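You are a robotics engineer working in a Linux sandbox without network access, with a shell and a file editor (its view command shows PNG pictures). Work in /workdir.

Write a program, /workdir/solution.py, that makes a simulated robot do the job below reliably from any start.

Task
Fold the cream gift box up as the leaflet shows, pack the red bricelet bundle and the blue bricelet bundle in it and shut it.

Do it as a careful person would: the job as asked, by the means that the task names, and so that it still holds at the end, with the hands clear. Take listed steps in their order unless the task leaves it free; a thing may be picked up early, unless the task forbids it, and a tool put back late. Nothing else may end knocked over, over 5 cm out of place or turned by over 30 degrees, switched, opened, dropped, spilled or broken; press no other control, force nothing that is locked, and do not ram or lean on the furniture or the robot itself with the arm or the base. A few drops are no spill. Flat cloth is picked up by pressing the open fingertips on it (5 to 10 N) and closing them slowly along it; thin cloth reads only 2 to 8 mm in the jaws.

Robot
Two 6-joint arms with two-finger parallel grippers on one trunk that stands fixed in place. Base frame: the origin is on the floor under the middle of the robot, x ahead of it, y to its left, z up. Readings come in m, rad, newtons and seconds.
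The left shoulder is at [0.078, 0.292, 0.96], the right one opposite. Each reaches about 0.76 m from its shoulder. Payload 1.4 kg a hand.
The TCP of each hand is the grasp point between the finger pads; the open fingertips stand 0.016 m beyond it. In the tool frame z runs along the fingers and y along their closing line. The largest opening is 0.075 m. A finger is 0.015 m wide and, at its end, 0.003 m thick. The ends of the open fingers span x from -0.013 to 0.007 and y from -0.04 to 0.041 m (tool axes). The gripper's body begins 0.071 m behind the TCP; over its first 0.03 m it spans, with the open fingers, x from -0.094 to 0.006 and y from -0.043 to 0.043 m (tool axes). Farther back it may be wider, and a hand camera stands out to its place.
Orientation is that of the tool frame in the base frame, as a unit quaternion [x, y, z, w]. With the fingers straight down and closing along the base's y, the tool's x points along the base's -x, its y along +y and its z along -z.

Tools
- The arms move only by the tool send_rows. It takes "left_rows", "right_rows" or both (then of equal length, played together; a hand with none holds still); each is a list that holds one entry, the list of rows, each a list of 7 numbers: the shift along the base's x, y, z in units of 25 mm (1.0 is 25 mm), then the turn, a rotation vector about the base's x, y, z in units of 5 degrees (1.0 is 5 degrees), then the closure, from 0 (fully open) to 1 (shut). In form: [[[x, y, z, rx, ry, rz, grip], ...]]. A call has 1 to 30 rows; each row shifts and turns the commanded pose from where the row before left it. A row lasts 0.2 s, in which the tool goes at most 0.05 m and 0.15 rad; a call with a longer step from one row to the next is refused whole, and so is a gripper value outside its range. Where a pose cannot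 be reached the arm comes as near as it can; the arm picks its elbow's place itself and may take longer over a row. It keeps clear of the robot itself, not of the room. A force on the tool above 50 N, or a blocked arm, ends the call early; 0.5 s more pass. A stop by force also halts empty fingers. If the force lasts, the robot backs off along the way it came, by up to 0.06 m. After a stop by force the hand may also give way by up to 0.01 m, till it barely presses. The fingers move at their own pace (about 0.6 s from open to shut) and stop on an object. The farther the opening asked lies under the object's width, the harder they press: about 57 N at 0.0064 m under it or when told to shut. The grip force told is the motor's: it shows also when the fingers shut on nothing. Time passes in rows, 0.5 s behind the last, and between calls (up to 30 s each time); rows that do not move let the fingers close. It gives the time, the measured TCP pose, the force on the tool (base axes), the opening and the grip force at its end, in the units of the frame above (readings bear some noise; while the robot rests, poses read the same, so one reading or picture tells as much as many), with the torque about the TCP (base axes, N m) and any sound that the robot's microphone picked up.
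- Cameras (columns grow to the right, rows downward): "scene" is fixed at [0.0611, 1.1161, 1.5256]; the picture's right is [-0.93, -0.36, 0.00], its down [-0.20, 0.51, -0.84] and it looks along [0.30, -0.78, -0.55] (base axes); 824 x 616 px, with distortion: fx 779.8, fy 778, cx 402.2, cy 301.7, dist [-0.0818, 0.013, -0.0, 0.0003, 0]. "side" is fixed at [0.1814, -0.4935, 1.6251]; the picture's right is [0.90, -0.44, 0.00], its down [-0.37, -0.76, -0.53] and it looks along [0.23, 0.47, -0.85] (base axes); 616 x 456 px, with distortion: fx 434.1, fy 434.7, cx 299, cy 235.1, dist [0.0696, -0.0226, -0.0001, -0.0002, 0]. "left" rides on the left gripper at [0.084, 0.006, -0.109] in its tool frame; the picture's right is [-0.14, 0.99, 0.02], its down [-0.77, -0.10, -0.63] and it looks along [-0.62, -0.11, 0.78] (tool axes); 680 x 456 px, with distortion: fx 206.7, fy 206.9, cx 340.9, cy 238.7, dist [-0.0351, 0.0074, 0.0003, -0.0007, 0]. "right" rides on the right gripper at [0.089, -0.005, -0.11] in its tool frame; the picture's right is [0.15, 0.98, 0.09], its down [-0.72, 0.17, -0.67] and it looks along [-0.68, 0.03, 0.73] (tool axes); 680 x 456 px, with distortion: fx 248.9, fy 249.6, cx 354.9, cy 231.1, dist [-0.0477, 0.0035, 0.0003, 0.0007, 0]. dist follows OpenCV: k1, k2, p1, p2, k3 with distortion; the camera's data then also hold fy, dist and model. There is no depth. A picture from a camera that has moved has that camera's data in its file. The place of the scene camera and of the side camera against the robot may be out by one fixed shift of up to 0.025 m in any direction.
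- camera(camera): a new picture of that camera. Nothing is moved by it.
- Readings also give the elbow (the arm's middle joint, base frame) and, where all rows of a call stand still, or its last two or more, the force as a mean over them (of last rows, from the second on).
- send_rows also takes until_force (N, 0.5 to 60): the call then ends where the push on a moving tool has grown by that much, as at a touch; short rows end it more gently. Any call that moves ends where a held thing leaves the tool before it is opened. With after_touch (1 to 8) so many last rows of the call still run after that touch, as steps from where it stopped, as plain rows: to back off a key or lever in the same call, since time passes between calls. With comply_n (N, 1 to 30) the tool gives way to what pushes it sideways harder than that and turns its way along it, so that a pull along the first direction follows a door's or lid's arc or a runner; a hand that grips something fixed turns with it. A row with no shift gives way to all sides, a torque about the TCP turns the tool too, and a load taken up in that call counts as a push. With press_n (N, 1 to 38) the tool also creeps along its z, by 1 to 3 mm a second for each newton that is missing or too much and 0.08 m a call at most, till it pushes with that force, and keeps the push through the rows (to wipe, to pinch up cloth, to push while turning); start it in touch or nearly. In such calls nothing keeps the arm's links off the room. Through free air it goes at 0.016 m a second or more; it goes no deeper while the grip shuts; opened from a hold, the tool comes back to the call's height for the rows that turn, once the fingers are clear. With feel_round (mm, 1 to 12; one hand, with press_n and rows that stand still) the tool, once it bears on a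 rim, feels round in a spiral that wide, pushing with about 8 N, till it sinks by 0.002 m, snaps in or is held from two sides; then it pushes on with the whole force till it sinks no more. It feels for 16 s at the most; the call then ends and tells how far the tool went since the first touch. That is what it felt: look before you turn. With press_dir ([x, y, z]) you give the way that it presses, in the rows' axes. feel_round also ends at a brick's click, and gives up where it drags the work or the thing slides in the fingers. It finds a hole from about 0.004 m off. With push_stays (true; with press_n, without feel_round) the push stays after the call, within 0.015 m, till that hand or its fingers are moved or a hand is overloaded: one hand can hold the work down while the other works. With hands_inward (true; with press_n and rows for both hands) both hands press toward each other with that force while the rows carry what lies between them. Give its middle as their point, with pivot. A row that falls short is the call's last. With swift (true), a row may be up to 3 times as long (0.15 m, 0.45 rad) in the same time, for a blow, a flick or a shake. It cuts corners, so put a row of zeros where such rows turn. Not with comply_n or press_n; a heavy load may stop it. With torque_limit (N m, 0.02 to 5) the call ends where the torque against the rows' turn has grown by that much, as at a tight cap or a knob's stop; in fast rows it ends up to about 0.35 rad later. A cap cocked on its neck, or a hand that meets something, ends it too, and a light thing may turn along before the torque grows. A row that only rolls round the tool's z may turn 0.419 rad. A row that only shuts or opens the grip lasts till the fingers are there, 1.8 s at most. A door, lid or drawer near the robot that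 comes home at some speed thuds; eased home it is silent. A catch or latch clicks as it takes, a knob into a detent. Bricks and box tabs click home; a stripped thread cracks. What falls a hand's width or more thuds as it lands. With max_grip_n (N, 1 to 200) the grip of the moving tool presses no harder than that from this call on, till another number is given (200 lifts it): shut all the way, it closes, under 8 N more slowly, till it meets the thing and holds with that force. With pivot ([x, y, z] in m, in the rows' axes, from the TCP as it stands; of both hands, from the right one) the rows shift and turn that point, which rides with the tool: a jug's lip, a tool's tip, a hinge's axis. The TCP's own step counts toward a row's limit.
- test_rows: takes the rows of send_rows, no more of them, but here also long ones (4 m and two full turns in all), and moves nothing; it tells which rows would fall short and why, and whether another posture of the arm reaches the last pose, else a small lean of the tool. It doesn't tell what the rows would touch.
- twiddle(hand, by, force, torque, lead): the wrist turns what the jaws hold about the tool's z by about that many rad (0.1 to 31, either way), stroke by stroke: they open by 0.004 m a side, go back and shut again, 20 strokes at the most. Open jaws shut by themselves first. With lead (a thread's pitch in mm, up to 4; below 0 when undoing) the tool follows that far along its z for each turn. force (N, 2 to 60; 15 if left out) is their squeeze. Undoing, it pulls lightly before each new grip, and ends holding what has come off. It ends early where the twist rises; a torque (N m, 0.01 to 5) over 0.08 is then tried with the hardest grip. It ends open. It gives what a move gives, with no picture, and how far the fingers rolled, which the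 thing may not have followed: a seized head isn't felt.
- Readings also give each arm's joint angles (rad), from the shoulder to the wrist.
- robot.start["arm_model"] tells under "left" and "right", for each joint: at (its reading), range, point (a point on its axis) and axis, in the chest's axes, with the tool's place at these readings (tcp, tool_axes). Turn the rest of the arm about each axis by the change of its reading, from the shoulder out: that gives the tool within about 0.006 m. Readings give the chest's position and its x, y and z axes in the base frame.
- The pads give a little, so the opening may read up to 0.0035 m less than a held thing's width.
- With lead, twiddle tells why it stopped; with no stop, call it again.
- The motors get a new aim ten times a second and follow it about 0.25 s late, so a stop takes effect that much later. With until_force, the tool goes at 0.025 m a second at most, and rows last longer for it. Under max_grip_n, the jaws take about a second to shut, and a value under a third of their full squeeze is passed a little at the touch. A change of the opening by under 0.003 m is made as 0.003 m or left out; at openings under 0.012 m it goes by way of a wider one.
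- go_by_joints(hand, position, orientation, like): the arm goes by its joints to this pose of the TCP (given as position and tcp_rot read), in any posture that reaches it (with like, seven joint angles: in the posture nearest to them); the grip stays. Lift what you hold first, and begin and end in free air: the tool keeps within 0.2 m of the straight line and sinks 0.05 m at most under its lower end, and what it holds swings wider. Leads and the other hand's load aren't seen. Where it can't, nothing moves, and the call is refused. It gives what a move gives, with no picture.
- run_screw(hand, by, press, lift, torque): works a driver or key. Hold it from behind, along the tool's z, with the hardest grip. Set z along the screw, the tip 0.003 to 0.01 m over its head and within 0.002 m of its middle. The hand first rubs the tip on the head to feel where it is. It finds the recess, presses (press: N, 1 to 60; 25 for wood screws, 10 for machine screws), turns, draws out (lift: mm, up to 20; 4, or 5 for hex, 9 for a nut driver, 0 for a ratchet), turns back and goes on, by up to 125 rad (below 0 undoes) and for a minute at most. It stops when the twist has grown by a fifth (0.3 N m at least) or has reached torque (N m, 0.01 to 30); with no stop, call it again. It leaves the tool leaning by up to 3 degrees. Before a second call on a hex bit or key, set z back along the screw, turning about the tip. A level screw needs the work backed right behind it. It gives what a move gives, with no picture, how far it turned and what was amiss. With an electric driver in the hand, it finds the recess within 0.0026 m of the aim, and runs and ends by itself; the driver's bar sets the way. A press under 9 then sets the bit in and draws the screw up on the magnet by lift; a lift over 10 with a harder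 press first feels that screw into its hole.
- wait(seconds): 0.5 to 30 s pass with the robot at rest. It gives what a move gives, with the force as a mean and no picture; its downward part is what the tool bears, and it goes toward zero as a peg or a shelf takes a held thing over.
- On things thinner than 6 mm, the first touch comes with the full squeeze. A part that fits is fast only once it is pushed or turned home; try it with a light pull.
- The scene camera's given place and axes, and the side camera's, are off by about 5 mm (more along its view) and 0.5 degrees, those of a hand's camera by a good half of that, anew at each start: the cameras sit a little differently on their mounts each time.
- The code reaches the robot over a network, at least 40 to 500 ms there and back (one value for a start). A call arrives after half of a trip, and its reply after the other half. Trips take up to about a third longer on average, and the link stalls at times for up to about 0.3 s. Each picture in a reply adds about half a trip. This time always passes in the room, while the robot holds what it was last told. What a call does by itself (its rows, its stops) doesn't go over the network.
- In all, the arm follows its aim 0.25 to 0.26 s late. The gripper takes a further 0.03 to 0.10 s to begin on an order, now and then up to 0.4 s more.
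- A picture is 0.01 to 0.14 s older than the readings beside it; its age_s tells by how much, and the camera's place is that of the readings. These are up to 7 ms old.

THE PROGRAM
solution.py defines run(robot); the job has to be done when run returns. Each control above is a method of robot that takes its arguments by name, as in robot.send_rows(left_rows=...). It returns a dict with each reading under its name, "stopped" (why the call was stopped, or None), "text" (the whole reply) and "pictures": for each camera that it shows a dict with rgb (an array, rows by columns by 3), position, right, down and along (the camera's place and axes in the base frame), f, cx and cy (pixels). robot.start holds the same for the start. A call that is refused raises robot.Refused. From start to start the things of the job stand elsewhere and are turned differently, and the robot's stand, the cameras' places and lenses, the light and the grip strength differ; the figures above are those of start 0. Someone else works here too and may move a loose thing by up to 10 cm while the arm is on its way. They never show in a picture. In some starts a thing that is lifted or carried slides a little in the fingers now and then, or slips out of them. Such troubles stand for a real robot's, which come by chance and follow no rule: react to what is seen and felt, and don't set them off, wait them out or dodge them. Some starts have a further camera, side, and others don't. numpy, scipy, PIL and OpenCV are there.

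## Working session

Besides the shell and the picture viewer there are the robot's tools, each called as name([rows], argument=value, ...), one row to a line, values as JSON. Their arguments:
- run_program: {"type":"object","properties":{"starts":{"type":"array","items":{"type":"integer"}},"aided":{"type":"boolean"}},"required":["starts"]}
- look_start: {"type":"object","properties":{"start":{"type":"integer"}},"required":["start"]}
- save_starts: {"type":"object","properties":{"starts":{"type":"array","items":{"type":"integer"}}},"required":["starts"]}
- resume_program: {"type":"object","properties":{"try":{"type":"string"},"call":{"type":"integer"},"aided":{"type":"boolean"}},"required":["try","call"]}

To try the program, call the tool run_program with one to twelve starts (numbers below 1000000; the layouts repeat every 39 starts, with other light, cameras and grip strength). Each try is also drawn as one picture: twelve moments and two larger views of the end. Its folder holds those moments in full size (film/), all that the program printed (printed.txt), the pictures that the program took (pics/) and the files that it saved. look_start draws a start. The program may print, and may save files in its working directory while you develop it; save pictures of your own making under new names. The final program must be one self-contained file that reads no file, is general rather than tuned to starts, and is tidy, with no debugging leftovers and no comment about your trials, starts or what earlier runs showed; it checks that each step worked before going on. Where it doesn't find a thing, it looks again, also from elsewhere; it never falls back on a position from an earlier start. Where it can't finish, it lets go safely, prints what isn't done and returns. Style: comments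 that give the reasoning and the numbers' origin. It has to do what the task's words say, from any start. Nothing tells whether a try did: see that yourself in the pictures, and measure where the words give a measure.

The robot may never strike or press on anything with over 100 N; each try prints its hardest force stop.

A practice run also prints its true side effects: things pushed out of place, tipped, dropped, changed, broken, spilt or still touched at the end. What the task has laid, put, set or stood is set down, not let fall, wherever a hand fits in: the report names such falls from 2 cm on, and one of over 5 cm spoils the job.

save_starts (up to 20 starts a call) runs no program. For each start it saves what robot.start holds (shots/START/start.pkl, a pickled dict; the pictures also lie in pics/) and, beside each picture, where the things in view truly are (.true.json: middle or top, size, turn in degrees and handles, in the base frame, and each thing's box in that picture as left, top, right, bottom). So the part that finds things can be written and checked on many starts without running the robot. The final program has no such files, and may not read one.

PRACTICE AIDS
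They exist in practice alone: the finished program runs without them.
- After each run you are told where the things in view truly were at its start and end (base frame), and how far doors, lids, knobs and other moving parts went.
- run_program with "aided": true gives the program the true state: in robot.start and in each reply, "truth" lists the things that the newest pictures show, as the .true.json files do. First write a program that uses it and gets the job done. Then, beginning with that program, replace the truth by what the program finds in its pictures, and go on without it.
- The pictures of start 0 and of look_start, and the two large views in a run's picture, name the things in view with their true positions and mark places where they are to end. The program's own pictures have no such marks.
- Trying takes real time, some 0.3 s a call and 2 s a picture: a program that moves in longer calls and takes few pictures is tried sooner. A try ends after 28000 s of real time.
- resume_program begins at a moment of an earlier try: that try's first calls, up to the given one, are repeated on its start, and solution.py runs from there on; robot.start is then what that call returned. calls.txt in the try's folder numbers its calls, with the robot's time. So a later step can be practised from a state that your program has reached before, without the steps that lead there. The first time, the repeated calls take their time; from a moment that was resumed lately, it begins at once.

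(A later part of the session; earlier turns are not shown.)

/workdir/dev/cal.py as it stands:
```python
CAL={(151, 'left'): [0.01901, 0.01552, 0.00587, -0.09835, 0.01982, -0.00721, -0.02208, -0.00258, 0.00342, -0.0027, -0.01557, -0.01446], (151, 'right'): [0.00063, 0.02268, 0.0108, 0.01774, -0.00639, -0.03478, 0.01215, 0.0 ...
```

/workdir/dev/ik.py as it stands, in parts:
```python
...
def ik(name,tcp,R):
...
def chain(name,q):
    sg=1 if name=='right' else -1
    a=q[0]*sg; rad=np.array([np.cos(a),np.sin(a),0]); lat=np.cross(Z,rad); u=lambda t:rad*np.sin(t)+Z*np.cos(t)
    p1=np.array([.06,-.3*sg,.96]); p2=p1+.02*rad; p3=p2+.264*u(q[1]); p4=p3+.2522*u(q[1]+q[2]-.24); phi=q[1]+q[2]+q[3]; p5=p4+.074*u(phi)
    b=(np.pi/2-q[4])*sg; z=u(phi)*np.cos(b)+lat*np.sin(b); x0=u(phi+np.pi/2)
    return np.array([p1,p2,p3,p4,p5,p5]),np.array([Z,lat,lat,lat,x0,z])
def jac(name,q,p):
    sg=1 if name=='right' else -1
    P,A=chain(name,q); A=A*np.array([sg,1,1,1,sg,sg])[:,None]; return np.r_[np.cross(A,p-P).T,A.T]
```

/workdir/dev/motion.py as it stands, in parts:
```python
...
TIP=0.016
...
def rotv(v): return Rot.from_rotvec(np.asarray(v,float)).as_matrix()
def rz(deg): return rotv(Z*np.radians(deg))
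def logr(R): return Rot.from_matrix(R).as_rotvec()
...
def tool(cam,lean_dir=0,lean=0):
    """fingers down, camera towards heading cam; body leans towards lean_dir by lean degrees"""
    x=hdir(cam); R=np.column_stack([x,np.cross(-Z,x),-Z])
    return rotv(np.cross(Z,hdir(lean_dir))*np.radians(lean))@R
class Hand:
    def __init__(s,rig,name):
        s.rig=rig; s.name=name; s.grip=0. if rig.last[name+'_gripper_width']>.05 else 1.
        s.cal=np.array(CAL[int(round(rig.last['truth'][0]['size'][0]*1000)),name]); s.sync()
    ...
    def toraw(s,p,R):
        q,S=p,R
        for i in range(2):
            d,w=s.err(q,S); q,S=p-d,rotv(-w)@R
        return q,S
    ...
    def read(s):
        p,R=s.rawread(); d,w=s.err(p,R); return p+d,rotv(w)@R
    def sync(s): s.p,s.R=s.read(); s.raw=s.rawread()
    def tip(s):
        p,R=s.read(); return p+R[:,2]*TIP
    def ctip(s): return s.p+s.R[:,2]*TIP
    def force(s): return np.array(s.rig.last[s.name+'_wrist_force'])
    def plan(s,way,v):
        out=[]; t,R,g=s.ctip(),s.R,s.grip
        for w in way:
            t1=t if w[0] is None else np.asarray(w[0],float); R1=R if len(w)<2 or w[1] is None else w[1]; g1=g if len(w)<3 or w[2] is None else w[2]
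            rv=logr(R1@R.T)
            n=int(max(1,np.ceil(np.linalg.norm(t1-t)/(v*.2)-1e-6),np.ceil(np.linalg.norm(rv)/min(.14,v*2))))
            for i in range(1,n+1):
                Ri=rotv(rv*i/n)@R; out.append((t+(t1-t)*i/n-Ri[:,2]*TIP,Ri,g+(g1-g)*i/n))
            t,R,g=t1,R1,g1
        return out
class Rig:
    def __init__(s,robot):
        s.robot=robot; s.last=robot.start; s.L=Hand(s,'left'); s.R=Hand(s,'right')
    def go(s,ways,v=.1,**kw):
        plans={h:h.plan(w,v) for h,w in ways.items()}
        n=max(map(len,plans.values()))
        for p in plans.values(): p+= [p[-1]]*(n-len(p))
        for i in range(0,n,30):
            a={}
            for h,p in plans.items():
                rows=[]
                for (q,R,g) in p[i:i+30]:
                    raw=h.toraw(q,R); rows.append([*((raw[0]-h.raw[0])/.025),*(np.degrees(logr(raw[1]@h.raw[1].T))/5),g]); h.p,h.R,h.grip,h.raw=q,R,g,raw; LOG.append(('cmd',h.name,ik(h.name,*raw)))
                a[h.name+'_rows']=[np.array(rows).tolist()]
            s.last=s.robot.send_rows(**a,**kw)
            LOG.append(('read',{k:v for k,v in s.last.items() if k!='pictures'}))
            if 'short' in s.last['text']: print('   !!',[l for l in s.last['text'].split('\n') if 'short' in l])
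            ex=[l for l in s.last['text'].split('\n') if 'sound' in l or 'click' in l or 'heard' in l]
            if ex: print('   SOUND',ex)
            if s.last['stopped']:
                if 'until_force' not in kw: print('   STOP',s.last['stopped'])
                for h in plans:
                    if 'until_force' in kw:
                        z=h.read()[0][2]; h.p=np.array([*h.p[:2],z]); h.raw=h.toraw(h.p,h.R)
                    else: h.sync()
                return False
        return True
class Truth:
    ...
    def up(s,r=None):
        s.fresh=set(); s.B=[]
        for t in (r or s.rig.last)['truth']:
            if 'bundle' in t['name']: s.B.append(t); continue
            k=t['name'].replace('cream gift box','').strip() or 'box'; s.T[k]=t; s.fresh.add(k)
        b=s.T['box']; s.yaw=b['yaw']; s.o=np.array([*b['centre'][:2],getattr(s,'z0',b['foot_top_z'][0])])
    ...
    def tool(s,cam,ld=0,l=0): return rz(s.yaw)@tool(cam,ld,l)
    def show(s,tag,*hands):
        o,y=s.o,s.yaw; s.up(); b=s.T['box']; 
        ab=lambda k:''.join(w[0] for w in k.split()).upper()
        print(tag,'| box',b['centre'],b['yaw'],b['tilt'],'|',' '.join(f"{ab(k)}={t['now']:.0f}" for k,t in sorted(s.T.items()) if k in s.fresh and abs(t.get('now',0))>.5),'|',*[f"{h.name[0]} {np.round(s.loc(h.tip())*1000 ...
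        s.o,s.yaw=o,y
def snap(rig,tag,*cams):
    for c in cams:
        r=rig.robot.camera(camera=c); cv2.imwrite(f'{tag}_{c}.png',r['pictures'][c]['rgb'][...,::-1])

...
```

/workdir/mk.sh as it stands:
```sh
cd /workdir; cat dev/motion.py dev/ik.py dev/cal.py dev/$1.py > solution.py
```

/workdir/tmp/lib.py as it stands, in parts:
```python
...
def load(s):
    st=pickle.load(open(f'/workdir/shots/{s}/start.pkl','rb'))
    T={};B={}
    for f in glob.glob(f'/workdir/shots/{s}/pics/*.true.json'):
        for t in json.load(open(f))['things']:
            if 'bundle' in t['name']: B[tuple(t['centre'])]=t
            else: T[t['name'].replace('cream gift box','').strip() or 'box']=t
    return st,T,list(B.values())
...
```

run_program(starts=[10], aided=true)

```text
start 10: the program ran to its end; ended at 170 s after 70 calls; force stops 0; side effects: none; picture: runs/011_start10/film.png
truly, at the start (base frame, m): cream gift box middle [0.432, -0.009, 0.747], turned 2.0 degrees; bricelet bundle middle [0.614, 0.439, 0.757], turned 29.0 degrees; cream gift box inside top [0.432, -0.007, 0.748], turned 2.0 degrees; bricelet bundle middle [0.417, -0.289, 0.757], turned -173.0 degrees; cream gift box left front ear middle [0.339, -0.126, 0.747], turned to -0.0 degrees (shut 90.0, open 0.0); cream gift box left side middle [0.334, -0.013, 0.747], turned to -0.0 degrees (shut 90.0, open 0.0); cream gift box front wall middle [0.437, -0.123, 0.747], turned to -0.0 degrees (shut 90.0, open 0.0); cream gift box wall top middle [0.438, -0.15, 0.747], turned to -0.0 degrees (shut 90.0, open 0.0); cream gift box inner wall middle [0.439, -0.178, 0.747], turned to 0.0 degrees (shut 90.0, open 0.0); cream gift box left back ear middle [0.329, 0.1, 0.747],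 turned to 0.0 degrees (shut 90.0, open 0.0); cream gift box right front ear middle [0.535, -0.118, 0.747], turned to -0.0 degrees (shut 90.0, open 0.0); cream gift box lid flap middle [0.419, 0.318, 0.747], turned to 0.0 degrees (shut 90.0, open 0.0); cream gift box right side middle [0.531, -0.005, 0.747], turned to -0.0 degrees (shut 90.0, open 0.0); cream gift box back wall middle [0.428, 0.105, 0.747], turned to -0.0 degrees (shut 90.0, open 0.0); cream gift box left lid wing middle [0.335, 0.213, 0.747], turned to 0.0 degrees (shut 90.0, open 0.0); cream gift box lid middle [0.423, 0.214, 0.747], turned to 0.0 degrees (shut 90.0, open 0.0)
truly, at the end (base frame, m): cream gift box middle [0.432, -0.009, 0.747], turned 2.0 degrees; bricelet bundle middle [0.614, 0.439, 0.757], turned 29.0 degrees; cream gift box inside top [0.432, -0.007, 0.748], turned 2.0 degrees; bricelet bundle middle [0.417, -0.289, 0.757], turned -173.0 degrees; cream gift box lid flap middle [0.419, 0.318, 0.747], turned to 0.0 degrees (shut 90.0, open 0.0); cream gift box left lid wing middle [0.335, 0.213, 0.747], turned to 0.0 degrees (shut 90.0, open 0.0); cream gift box inner wall middle [0.439, -0.178, 0.747], turned to 0.0 degrees (shut 90.0, open 0.0); cream gift box lid middle [0.423, 0.214, 0.747], turned to 0.0 degrees (shut 90.0, open 0.0); cream gift box wall top middle [0.438, -0.15, 0.747], turned to -0.0 degrees (shut 90.0, open 0.0); cream gift box front wall middle [0.437, -0.123, 0.747], turned to -0.0 degrees (shut 90.0, open 0.0); cream gift box left front ear middle [0.339, -0.126, 0.747], turned to -0.0 degrees (shut 90.0, open 0.0); cream gift box right lid wing middle [0.511, 0.221, 0.747], turned to 0.0 degrees (shut 90.0, open 0.0); cream gift box right front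 ear middle [0.535, -0.118, 0.747], turned to -0.0 degrees (shut 90.0, open 0.0); cream gift box left back ear middle [0.329, 0.1, 0.747], turned to 0.0 degrees (shut 90.0, open 0.0); cream gift box back wall middle [0.428, 0.105, 0.747], turned to -0.0 degrees (shut 90.0, open 0.0); cream gift box right back ear middle [0.526, 0.109, 0.747], turned to 0.0 degrees (shut 90.0, open 0.0)
truly, parts that move: cream gift box left front ear turns from 90 (shut) to 0 (open) degrees: -0 at the start, -0 to -0 on the way, -0 at the end; cream gift box left side turns from 90 (shut) to 0 (open) degrees: -0 at the start, -0 to -0 on the way, -0 at the end; cream gift box front wall turns from 90 (shut) to 0 (open) degrees: -0 at the start, -0 to -0 on the way, -0 at the end; cream gift box wall top turns from 90 (shut) to 0 (open) degrees: -0 at the start, -0 to -0 on the way, -0 at the end; cream gift box inner wall turns from 90 (shut) to 0 (open) degrees: 0 at the start, 0 to 0 on the way, 0 at the end; cream gift box left back ear turns from 90 (shut) to 0 (open) degrees: 0 at the start, 0 to 0 on the way, 0 at the end; cream gift box right front ear turns from 90 (shut) to 0 (open) degrees: -0 at the start, -0 to -0 on the way, -0 at the end; cream gift box lid flap turns from 90 (shut) to 0 (open) degrees: 0 at the start, 0 to 0 on the way, 0 at the end
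```

```bash
cd /workdir; cat > tmp/fr.py <<'E'
import pickle,sys
exec(open('/workdir/dev/motion.py').read()); exec(open('/workdir/dev/ik.py').read())
np.set_printoptions(precision=1,suppress=True,linewidth=200)
log=pickle.load(open(sys.argv[1],'rb'))
for h in('left','right'):
    seq=[];rd=[]
    for e in log:
        if e[0]=='cmd' and e[1]==h: seq.append(e[2])
        elif e[0]=='read':
            r=e[1]; p=np.array(r[h+'_position']);R=Rot.from_quat(r[h+'_tcp_rot']).as_matrix(); rd.append((len(seq)-1,ik(h,p,R),p,r[h+'_wrist_force'],r[h+'_wrist_torque']))
    seq=np.array(seq); idx=[r[0] for r in rd]; Q=np.array([r[1] for r in rd]); E=seq[idx]-Q; RES=[]
    for j in range(6):
        best=None
        for b in np.arange(0,.04,.001):
            x=seq[0,j];o=[]
            for c in seq[:,j]: x=np.clip(x,c-b,c+b); o.append(c-x)
            res=E[:,j]-np.array(o)[idx]
            if best is None or res.std()<best[0]: best=(res.std(),b,res.mean(),res-res.mean())
        print(h,j,'sd raw %.1f'%(E[:,j].std()*1000),'sd,band,mean',np.array(best[:3])*1000); RES.append(best[3])
    RES=np.array(RES).T
    J=[jac(h,r[1],r[2]) for r in rd]
    print('cart raw',np.std([j[:3]@e for j,e in zip(J,E)],0)*1000,np.mean([j[:3]@e for j,e in zip(J,E)],0)*1000,'model',np.std([j[:3]@e for j,e in zip(J,RES)],0)*1000)
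    K=np.array([80,80,80,10,10,10])
    for i in range(5): print(-np.linalg.solve(J[i].T,K*E[i]),-np.linalg.lstsq(J[i][:3].T,K*E[i],rcond=None)[0],rd[i][3],rd[i][4])
E
python3 tmp/fr.py runs/011*/log.pkl
```

```text
left 0 sd raw 4.9 sd,band,mean [ 2.9  5.  -1.7]
left 1 sd raw 13.7 sd,band,mean [ 4.3 14.   0.9]
left 2 sd raw 12.9 sd,band,mean [  6.8  12.  -10.3]
left 3 sd raw 8.1 sd,band,mean [5.3 6.  6.3]
left 4 sd raw 7.1 sd,band,mean [2.6 7.  0.1]
left 5 sd raw 6.1 sd,band,mean [ 3.   6.  -3.9]
cart raw [2.2 1.6 2.7] [2.2 0.2 1.4] model [1.7 1.  1. ]
[-8.9  0.1 -0.7  0.  -2.1 -0.1] [-1.9  0.4  1.6] [-5.9, 0.4, 0.6] [0.0, 0.0, 0.0]
[-21.2  -0.9  -1.9   0.2  -4.9  -0.4] [-4.5 -0.1  3.3] [-5.3, -0.2, -0.6] [-0.03, -0.03, -0.03]
[-21.2  -0.9  -1.9   0.2  -4.9  -0.4] [-4.5 -0.1  3.3] [-5.1, 0.2, 0.5] [0.0, -0.03, 0.0]
[-20.2  -1.7  -1.1   0.4  -4.7  -0.4] [-4.2 -0.8  3.8] [-4.1, 1.0, -0.1] [-0.06, 0.02, -0.01]
[ 7.8  0.2 -2.6 -0.3  1.9 -0.8] [ 2.5 -2.1 -5.2] [4.4, 0.9, -1.0] [0.1, 0.03, -0.03]
right 0 sd raw 5.3 sd,band,mean [ 2.9  5.  -2.3]
right 1 sd raw 13.8 sd,band,mean [ 6.3 13.   0.4]
right 2 sd raw 12.6 sd,band,mean [ 8.6  9.  -5.3]
right 3 sd raw 9.2 sd,band,mean [6.3 8.  6.7]
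right 4 sd raw 7.7 sd,band,mean [4.5 6.  1.3]
right 5 sd raw 7.4 sd,band,mean [ 3.5  7.  -3.9]
cart raw [1.9 1.9 2.8] [ 0.3 -1.5  1.2] model [1.3 1.  1.1]
[-6.   1.4  0.3 -0.2 -1.4 -0. ] [-1.7  0.9  2.2] [-7.4, 0.7, 0.1] [0.04, -0.01, 0.01]
[-7.   1.5  0.  -0.3 -1.6 -0. ] [-1.9  0.9  2.3] [-3.3, 0.7, -0.3] [0.03, 0.03, -0.02]
[-7.   1.5  0.  -0.3 -1.6 -0. ] [-1.9  0.9  2.3] [-3.4, 1.1, 0.8] [0.04, 0.04, -0.04]
[-6.3  2.6 -1.  -0.4 -1.5 -0. ] [-1.6  1.8  1. ] [-3.1, 0.9, -1.3] [0.02, -0.03, -0.01]
[-5.6 -1.7 -0.5  0.2 -1.3 -0.1] [-0.9 -1.3  1.3] [-5.2, -0.7, -2.2] [-0.07, -0.08, -0.05]
```

```bash
cd /workdir
python3 - <<'E'
s=open('dev/motion.py').read()
a=s.index('    def plan'); b=s.index('class Rig')
s=s[:a]+'''    def plan(s,way,v):
        out=[]; t,R,g,F=s.ctip(),s.R,s.grip,s.F
        for w in way:
            w=list(w)+[None]*4
            t1=t if w[0] is None else np.asarray(w[0],float); R1=R if w[1] is None else w[1]; g1=g if w[2] is None else w[2]; F1=F if w[3] is None else np.asarray(w[3],float)*np.ones(3)
            rv=logr(R1@R.T)
            n=w[4] or int(max(1,np.ceil(np.linalg.norm(t1-t)/(v*.2)-1e-6),np.ceil(np.linalg.norm(rv)/min(.11,v*2)),np.ceil(np.linalg.norm(F1-F)/2)))
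            for i in range(1,n+1):
                Ri=rotv(rv*i/n)@R; out.append((t+(t1-t)*i/n-Ri[:,2]*TIP,Ri,g+(g1-g)*i/n,F+(F1-F)*i/n))
            t,R,g,F=t1,R1,g1,F1
        return out
    def command(s,p,R,F):
        p,R=s.toraw(p,R); q=ik(s.name,p,R)
        if s.q is not None: s.slip=np.clip(s.slip+(q-s.q)/.006,-1,1)
        s.q=q; dq=BAND*s.slip+BIAS+jac(s.name,q,p+R[:,2]*TIP)[:3].T@F/KP
        p0,R0=fk(s.name,q); p1,R1=fk(s.name,q+dq)
        return p+p1-p0,R1@R0.T@R
BAND=np.array([5,14,12,7,7,6])/1000; BIAS=np.array([-1,0,-7,6,0,-3])/1000; KP=np.array([80,80,80,10,10,10.])
'''+s[b:]
s=s.replace("s.rig=rig; s.name=name;","s.rig=rig; s.name=name; s.F=np.zeros(3); s.slip=np.zeros(6); s.q=None;")
s=s.replace("for (q,R,g) in p[i:i+30]","for (q,R,g,F) in p[i:i+30]").replace("raw=h.toraw(q,R); rows","h.F=F; raw=h.command(q,R,F); rows")
s=s.replace("def sync(s): s.p","def sync(s): s.F=np.zeros(3); s.p")
open('dev/motion.py','w').write(s)
open('dev/ik.py','a').write('''def fk(name,q):
    P,A=chain(name,q); z=A[5]; x=rotv(z*q[5]*(1 if name=='right' else -1))@A[4]
    return P[5]+.166*z+.044*x,np.column_stack([x,np.cross(z,x),z])
''')
E
cat > dev/e3.py <<'E'
def main(robot):
    rig=Rig(robot); L,R=rig.L,rig.R; T=Truth(rig); W,D,H=T.W,T.D,T.H; print(W,D,H)
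    rig.go({L:[(T.P(.04,.0,.08),T.tool(90,90,18),1),(T.P(.04,.0,.015),)],R:[(T.P(-W/2-H-.015,-.2,.15),T.tool(-120),1)]},v=.15)
    rig.go({L:[(T.P(.04,0,-.002),),(None,None,None,-16*Z)]},v=.03); T.show('hold',L)
    for ld,lean,pre in ((215,25,3),(215,25,5),(215,25,7),(190,35,7)):
        T.up(); Rt=T.tool(-90,ld,lean); p=T.P(-W/2-H-.008,0,.005); ex=rz(T.yaw)[:,0]
        rig.go({R:[(p+Z*.04,Rt,1,0),(p,)],L:[(None,None,None,-16*Z)]},v=.15); T.show('pre',R)
        rig.go({R:[(p-Z*.007,None,None,-Z*1.5)]},v=.02); z=R.tip()[2]-T.z0;  T.show('down',R)
        c=T.P(-W/2-H-.002,0,z)
        rig.go({R:[(c,),(None,None,None,ex*pre-Z*.5)],L:[(None,),(None,),(None,None,None,-16*Z-ex*pre*.7)]},v=.02); T.show(f'push {pre}',R,L)
        arc=lambda a:c+H*(ex*(1-np.cos(np.radians(a)))+Z*np.sin(np.radians(a)))
        for a in (4,8,12,16,20,25,30):
            rig.go({R:[(arc(a),None,None,ex*pre)]},v=.01); T.show(f'arc {a}',R,L)
            if R.tip()[2]-T.z0>.012: break
        if T.T['left side']['now']>5: break
    else: return
    snap(rig,'a','right')
    rig.go({R:[(R.tip(),None,None,0)],L:[(None,None,None,-12*Z)]}); T.show('unload',R,L)
    for x in (-.01,0,.01,.02,.03):
        rig.go({R:[(T.P(-W/2+x,0,.032),)]},v=.02); T.show(f'x {x}',R,L)
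        rig.go({R:[(T.P(-W/2-.04,0,.025),)]},v=.05); T.show(f'   rel',R,L)
    snap(rig,'b','right','scene')
    for i in range(2):
        rig.last=robot.wait(seconds=15); T.show('wait')
E
sh mk.sh e3
```

```text
(no output)
```

run_program(starts=[10], aided=true)

```text
start 10: the program ran to its end; ended at 33 s after 19 calls; force stops 0; side effects: gift box is still touched; picture: runs/012_start10/film.png
truly, at the start (base frame, m): cream gift box middle [0.432, -0.009, 0.747], turned 2.0 degrees; bricelet bundle middle [0.614, 0.439, 0.757], turned 29.0 degrees; cream gift box inside top [0.432, -0.007, 0.748], turned 2.0 degrees; bricelet bundle middle [0.417, -0.289, 0.757], turned -173.0 degrees; cream gift box left front ear middle [0.339, -0.126, 0.747], turned to -0.0 degrees (shut 90.0, open 0.0); cream gift box left side middle [0.334, -0.013, 0.747], turned to -0.0 degrees (shut 90.0, open 0.0); cream gift box front wall middle [0.437, -0.123, 0.747], turned to -0.0 degrees (shut 90.0, open 0.0); cream gift box wall top middle [0.438, -0.15, 0.747], turned to -0.0 degrees (shut 90.0, open 0.0); cream gift box inner wall middle [0.439, -0.178, 0.747], turned to 0.0 degrees (shut 90.0, open 0.0); cream gift box left back ear middle [0.329, 0.1, 0.747], turned to 0.0 degrees (shut 90.0, open 0.0); cream gift box right front ear middle [0.535, -0.118, 0.747], turned to -0.0 degrees (shut 90.0, open 0.0); cream gift box lid flap middle [0.419, 0.318, 0.747], turned to 0.0 degrees (shut 90.0, open 0.0); cream gift box right side middle [0.531, -0.005, 0.747], turned to -0.0 degrees (shut 90.0, open 0.0); cream gift box back wall middle [0.428, 0.105, 0.747], turned to -0.0 degrees (shut 90.0, open 0.0); cream gift box left lid wing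 middle [0.335, 0.213, 0.747], turned to 0.0 degrees (shut 90.0, open 0.0); cream gift box lid middle [0.423, 0.214, 0.747], turned to 0.0 degrees (shut 90.0, open 0.0)
truly, at the end (base frame, m): cream gift box middle [0.432, -0.009, 0.747], turned 2.0 degrees; bricelet bundle middle [0.614, 0.439, 0.757], turned 29.0 degrees; cream gift box inside top [0.432, -0.007, 0.748], turned 2.0 degrees; bricelet bundle middle [0.417, -0.289, 0.757], turned -173.0 degrees; cream gift box left side middle [0.334, -0.013, 0.747], turned to 0.0 degrees (shut 90.0, open 0.0); cream gift box right side middle [0.531, -0.005, 0.747], turned to 0.0 degrees (shut 90.0, open 0.0); cream gift box left back ear middle [0.329, 0.1, 0.747], turned to 0.0 degrees (shut 90.0, open 0.0); cream gift box back wall middle [0.427, 0.105, 0.747], turned to 0.0 degrees (shut 90.0, open 0.0); cream gift box right back ear middle [0.526, 0.108, 0.747], turned to 0.0 degrees (shut 90.0, open 0.0); cream gift box left front ear middle [0.338, -0.126, 0.747], turned to -0.0 degrees (shut 90.0, open 0.0); cream gift box front wall middle [0.437, -0.123, 0.747], turned to -0.0 degrees (shut 90.0, open 0.0); cream gift box right front ear middle [0.535, -0.118, 0.747], turned to -0.0 degrees (shut 90.0, open 0.0); cream gift box wall top middle [0.438, -0.15, 0.747], turned to -0.0 degrees (shut 90.0, open 0.0); cream gift box inner wall middle [0.439, -0.178, 0.747], turned to -0.0 degrees (shut 90.0, open 0.0); cream gift box lid middle [0.423, 0.214, 0.747], turned to -0.0 degrees (shut 90.0, open 0.0); cream gift box left lid wing middle [0.334, 0.213, 0.747], turned to -0.0 degrees (shut 90.0, open 0.0)
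truly, parts that move: cream gift box left front ear turns from 90 (shut) to 0 (open) degrees: -0 at the start, -0 to -0 on the way, -0 at the end; cream gift box left side turns from 90 (shut) to 0 (open) degrees: -0 at the start, -0 to -0 on the way, 0 at the end; cream gift box front wall turns from 90 (shut) to 0 (open) degrees: -0 at the start, -0 to -0 on the way, -0 at the end; cream gift box wall top turns from 90 (shut) to 0 (open) degrees: -0 at the start, -0 to -0 on the way, -0 at the end; cream gift box inner wall turns from 90 (shut) to 0 (open) degrees: 0 at the start, 0 to 0 on the way, -0 at the end; cream gift box left back ear turns from 90 (shut) to 0 (open) degrees: 0 at the start, 0 to 0 on the way, 0 at the end; cream gift box right front ear turns from 90 (shut) to 0 (open) degrees: -0 at the start, -0 to -0 on the way, -0 at the end; cream gift box lid flap turns from 90 (shut) to 0 (open) degrees: 0 at the start, 0 to 0 on the way, 0 at the end
0.148 0.179 0.04904081630532223
hold | box [0.432, -0.009, 0.747] 2.0 0 |  | l [37, 1, -2] F[4, -3, 18]
pre | box [0.432, -0.009, 0.747] 2.0 0 |  | r [-132, -2, 3] F[0, 1, 4]
down | box [0.432, -0.009, 0.747] 2.0 0 |  | r [-134, -5, -3] F[-2, -3, 6]
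push 3 | box [0.432, -0.009, 0.747] 2.0 0 |  | r [-131, -6, -2] F[-10, -4, 3] l [35, 2, -3] F[-3, 4, 18]
arc 4 | box [0.432, -0.009, 0.747] 2.0 0 |  | r [-110, 1, 9] F[0, -1, -3] l [35, 2, -3] F[-2, 4, 19]
arc 8 | box [0.432, -0.009, 0.747] 2.0 0 |  | r [-107, 4, 14] F[0, 0, -3] l [35, 2, -3] F[-2, 2, 18]
pre | box [0.432, -0.009, 0.747] 2.0 0 |  | r [-132, -4, 6] F[1, 1, 3]
down | box [0.432, -0.009, 0.747] 2.0 0 |  | r [-136, -7, -3] F[-1, 0, 5]
push 5 | box [0.432, -0.009, 0.747] 2.0 0 |  | r [-132, -9, -3] F[-12, -4, 6] l [34, 2, -3] F[-1, 2, 17]
arc 4 | box [0.432, -0.009, 0.747] 2.0 0 |  | r [-100, 6, 13] F[-1, 0, -3] l [34, 2, -3] F[0, 3, 17]
pre | box [0.432, -0.009, 0.747] 2.0 0 |  | r [-131, -4, 7] F[0, 1, 2]
down | box [0.432, -0.009, 0.747] 2.0 0 |  | r [-133, -6, -3] F[-1, -1, 6]
push 7 | box [0.432, -0.009, 0.747] 2.0 0 |  | r [-130, -7, -2] F[-13, -5, 4] l [32, 3, -4] F[6, -1, 17]
arc 4 | box [0.432, -0.009, 0.747] 2.0 0 |  | r [-86, 10, 25] F[1, 2, -2] l [32, 3, -4] F[6, -1, 18]
pre | box [0.432, -0.009, 0.747] 2.0 0 |  | r [-132, -2, 3] F[1, 0, 2]
down | box [0.432, -0.009, 0.747] 2.0 0 |  | r [-133, -4, -3] F[-1, -1, 8]
push 7 | box [0.432, -0.009, 0.747] 2.0 0 |  | r [-99, 6, 15] F[-2, -2, 3] l [34, 2, -3] F[2, 1, 18]
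arc 4 | box [0.432, -0.009, 0.747] 2.0 0 |  | r [-96, 8, 21] F[-1, -1, -4] l [34, 2, -3] F[1, 1, 18]
```

```bash
cd /workdir; cat > dev/e3.py <<'E'
def main(robot):
    rig=Rig(robot); L,R=rig.L,rig.R; T=Truth(rig); W,D,H=T.W,T.D,T.H; print(W,D,H)
    rig.go({L:[(T.P(.04,.0,.08),T.tool(90,90,18),1),(T.P(.04,.0,.015),)],R:[(T.P(-W/2-H-.015,-.2,.15),T.tool(-120),1)]},v=.15)
    rig.go({L:[(T.P(.04,0,-.002),),(None,None,None,-12*Z)]},v=.03); T.show('hold',L)
    for ld,lean,pre in ((215,25,3),(215,25,5),(215,25,8),(190,35,8)):
        T.up(); Rt=T.tool(-90,ld,lean); p=T.P(-W/2-H-.008,0,.005); ex=rz(T.yaw)[:,0]
        rig.go({R:[(p+Z*.04,Rt,1,0),(p,)],L:[(L.tip(),None,None,-12*Z)]},v=.15)
        rig.go({R:[(p-Z*.007,),(None,None,None,-Z*5)]},v=.02); T.show('down',R)
        rig.go({R:[(R.tip(),None,None,ex*pre-Z*5,10)],L:[(L.ctip()-ex*.012,None,None,-12*Z-ex*(pre+4),10)]},v=.02); T.show(f'push {pre}',R,L)
        rig.go({L:[(L.tip(),None,None,-14*Z-ex*pre)],R:[(R.tip(),None,None,ex*pre-Z,5)]}); T.show('ease',R,L)
        c=R.ctip()
        arc=lambda a:c+H*(ex*(1-np.cos(np.radians(a)))+Z*np.sin(np.radians(a)))
        for a in (4,8,12,16,20,25,30,35,40):
            rig.go({R:[(arc(a),None,None,ex*pre)]},v=.005); T.show(f'arc {a}',R,L)
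            if R.tip()[2]-T.z0>.012: break
        if T.T['left side']['now']>5: break
    else: return
    snap(rig,'a','right'); T.up()
    rig.go({R:[(R.tip(),None,None,0)],L:[(None,None,None,-12*Z)]}); T.show('unload',R,L)
    for x in (-.01,0,.01,.02,.03):
        rig.go({R:[(T.P(-W/2+x,0,.032),)]},v=.02); T.show(f'x {x}',R,L)
        rig.go({R:[(T.P(-W/2-.04,0,.025),)]},v=.05); T.show(f'   rel',R,L)
    snap(rig,'b','right','scene')
    for i in range(2):
        rig.last=robot.wait(seconds=15); T.show('wait')
E
sh mk.sh e3
```

```text
(no output)
```

run_program(starts=[10], aided=true)

```text
start 10: the program ran to its end; ended at 105 s after 38 calls; force stops 0; side effects: gift box is still touched; picture: runs/013_start10/film.png
truly, at the start (base frame, m): cream gift box middle [0.432, -0.009, 0.747], turned 2.0 degrees; bricelet bundle middle [0.614, 0.439, 0.757], turned 29.0 degrees; cream gift box inside top [0.432, -0.007, 0.748], turned 2.0 degrees; bricelet bundle middle [0.417, -0.289, 0.757], turned -173.0 degrees; cream gift box left front ear middle [0.339, -0.126, 0.747], turned to -0.0 degrees (shut 90.0, open 0.0); cream gift box left side middle [0.334, -0.013, 0.747], turned to -0.0 degrees (shut 90.0, open 0.0); cream gift box front wall middle [0.437, -0.123, 0.747], turned to -0.0 degrees (shut 90.0, open 0.0); cream gift box wall top middle [0.438, -0.15, 0.747], turned to -0.0 degrees (shut 90.0, open 0.0); cream gift box inner wall middle [0.439, -0.178, 0.747], turned to 0.0 degrees (shut 90.0, open 0.0); cream gift box left back ear middle [0.329, 0.1, 0.747], turned to 0.0 degrees (shut 90.0, open 0.0); cream gift box right front ear middle [0.535, -0.118, 0.747], turned to -0.0 degrees (shut 90.0, open 0.0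); cream gift box lid flap middle [0.419, 0.318, 0.747], turned to 0.0 degrees (shut 90.0, open 0.0); cream gift box right side middle [0.531, -0.005, 0.747], turned to -0.0 degrees (shut 90.0, open 0.0); cream gift box back wall middle [0.428, 0.105, 0.747], turned to -0.0 degrees (shut 90.0, open 0.0); cream gift box left lid wing middle [0.335, 0.213, 0.747], turned to 0.0 degrees (shut 90.0, open 0.0); cream gift box lid middle [0.423, 0.214, 0.747], turned to 0.0 degrees (shut 90.0, open 0.0)
truly, at the end (base frame, m): cream gift box middle [0.405, -0.009, 0.747], turned 2.0 degrees; bricelet bundle middle [0.614, 0.439, 0.757], turned 29.0 degrees; cream gift box inside top [0.405, -0.007, 0.748], turned 2.0 degrees; bricelet bundle middle [0.417, -0.289, 0.757], turned -173.0 degrees; cream gift box left side middle [0.307, -0.011, 0.747], turned to 1.0 degrees (shut 90.0, open 0.0); cream gift box right side middle [0.504, -0.006, 0.747], turned to 1.3 degrees (shut 90.0, open 0.0); cream gift box back wall middle [0.402, 0.105, 0.747], turned to 0.0 degrees (shut 90.0, open 0.0); cream gift box left front ear middle [0.31, -0.124, 0.747], turned to 0.0 degrees (shut 90.0, open 0.0); cream gift box right back ear middle [0.5, 0.108, 0.747], turned to 0.0 degrees (shut 90.0, open 0.0); cream gift box front wall middle [0.409, -0.122, 0.747], turned to 0.6 degrees (shut 90.0, open 0.0); cream gift box left back ear middle [0.304, 0.102, 0.747], turned to 0.0 degrees (shut 90.0, open 0.0); cream gift box right front ear middle [0.507, -0.119, 0.747], turned to 0.0 degrees (shut 90.0, open 0.0); cream gift box wall top middle [0.409, -0.15, 0.747], turned to -0.0 degrees (shut 90.0, open 0.0); cream gift box inner wall middle [0.41, -0.177, 0.747], turned to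 -0.0 degrees (shut 90.0, open 0.0); cream gift box lid middle [0.399, 0.214, 0.747], turned to -0.0 degrees (shut 90.0, open 0.0); cream gift box right lid wing middle [0.487, 0.22, 0.747], turned to 0.1 degrees (shut 90.0, open 0.0)
truly, parts that move: cream gift box left front ear turns from 90 (shut) to 0 (open) degrees: -0 at the start, -0 to -0 on the way, 0 at the end; cream gift box left side turns from 90 (shut) to 0 (open) degrees: -0 at the start, -0 to 13.4 on the way, 1 at the end; cream gift box front wall turns from 90 (shut) to 0 (open) degrees: -0 at the start, -0 to 0.6 on the way, 0.6 at the end; cream gift box wall top turns from 90 (shut) to 0 (open) degrees: -0 at the start, -0 to -0 on the way, -0 at the end; cream gift box inner wall turns from 90 (shut) to 0 (open) degrees: 0 at the start, 0 to 0 on the way, -0 at the end; cream gift box left back ear turns from 90 (shut) to 0 (open) degrees: 0 at the start, 0 to 0 on the way, 0 at the end; cream gift box right front ear turns from 90 (shut) to 0 (open) degrees: -0 at the start, -0 to -0 on the way, 0 at the end; cream gift box lid flap turns from 90 (shut) to 0 (open) degrees: 0 at the start, 0 to 0 on the way, 0 at the end
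| LS=11 RS=1 | r [-119, -26, -10] F[-4, 2, -5] l [32, 1, -1] F[8, -2, 12]
arc 20 | box [0.406, -0.009, 0.749] 2.0 2 | BW=1 LS=11 RS=2 | r [-119, -26, -7] F[-6, 0, -8] l [32, 1, 0] F[8, 0, 12]
arc 25 | box [0.406, -0.009, 0.75] 2.0 3 | BW=1 LS=12 RS=3 | r [-119, -26, -3] F[-5, 0, -6] l [32, 1, 0] F[8, -2, 13]
arc 30 | box [0.406, -0.009, 0.751] 2.0 4 | BW=1 LS=13 RS=4 | r [-118, -27, 1] F[-6, 0, -8] l [32, 1, 1] F[7, -1, 13]
arc 35 | box [0.406, -0.009, 0.751] 2.0 4 | BW=1 LS=13 RS=4 | r [-118, -27, 2] F[-7, 2, -6] l [32, 1, 1] F[7, 0, 13]
arc 40 | box [0.406, -0.009, 0.752] 2.0 4 | BW=2 FW=1 LS=13 RS=4 | r [-118, -27, 4] F[-7, 1, -6] l [32, 1, 1] F[8, -1, 13]
unload | box [0.405, -0.009, 0.747] 2.0 0 | FW=1 LS=4 RS=1 | r [-125, -28, 0] F[-1, -2, 1] l [36, 1, -1] F[3, -3, 10]
x -0.01 | box [0.405, -0.009, 0.747] 2.0 0 | FW=1 LS=1 RS=1 | r [-83, 2, 33] F[-3, -4, 1] l [36, 1, -1] F[1, 1, 9]
   rel | box [0.405, -0.009, 0.747] 2.0 0 | FW=1 LS=1 RS=1 | r [-114, 1, 26] F[3, 2, -2] l [36, 1, -1] F[1, 0, 10]
x 0 | box [0.405, -0.009, 0.747] 2.0 0 | FW=1 LS=1 RS=1 | r [-72, 1, 33] F[-3, -3, 1] l [36, 1, -1] F[1, -1, 10]
   rel | box [0.405, -0.009, 0.747] 2.0 0 | FW=1 LS=1 RS=1 | r [-113, 0, 26] F[4, 4, -1] l [36, 1, -1] F[1, -1, 9]
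   !! ['right hand out of reach, approached as far as the arm can: row 13 (row 13: the arm would meet the other arm; short by 0.005 m and 0.0 rad)']
x 0.01 | box [0.405, -0.009, 0.747] 2.0 0 | FW=1 LS=1 RS=1 | r [-68, 0, 31] F[-3, -3, 0] l [36, 1, -1] F[1, 1, 9]
   rel | box [0.405, -0.009, 0.747] 2.0 0 | FW=1 LS=1 RS=1 | r [-119, -2, 25] F[3, 3, -3] l [36, 1, -1] F[1, 1, 9]
   !! ['right hand out of reach, approached as far as the arm can: row 15 (row 15: the arm would meet the other arm; short by 0.004 m and 0.0 rad)']
x 0.02 | box [0.405, -0.009, 0.747] 2.0 0 | FW=1 LS=1 RS=1 | r [-67, 0, 30] F[-4, -3, 0] l [36, 1, -1] F[0, 0, 10]
   rel | box [0.405, -0.009, 0.747] 2.0 0 | FW=1 LS=1 RS=1 | r [-127, -3, 23] F[4, 3, -1] l [36, 1, -1] F[1, 1, 10]
   !! ['right hand out of reach, approached as far as the arm can: row 17 (row 17: the arm would meet the other arm; short by 0.005 m and 0.0 rad)']
x 0.03 | box [0.405, -0.009, 0.747] 2.0 0 | FW=1 LS=1 RS=1 | r [-66, -1, 29] F[-3, -3, 0] l [36, 1, -1] F[1, 0, 10]
   rel | box [0.405, -0.009, 0.747] 2.0 0 | FW=1 LS=1 RS=1 | r [-139, -2, 21] F[2, 3, 0] l [36, 1, -1] F[1, 0, 10]
wait | box [0.405, -0.009, 0.747] 2.0 0 | FW=1 LS=1 RS=1 |
wait | box [0.405, -0.009, 0.747] 2.0 0 | FW=1 LS=1 RS=1 |
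```

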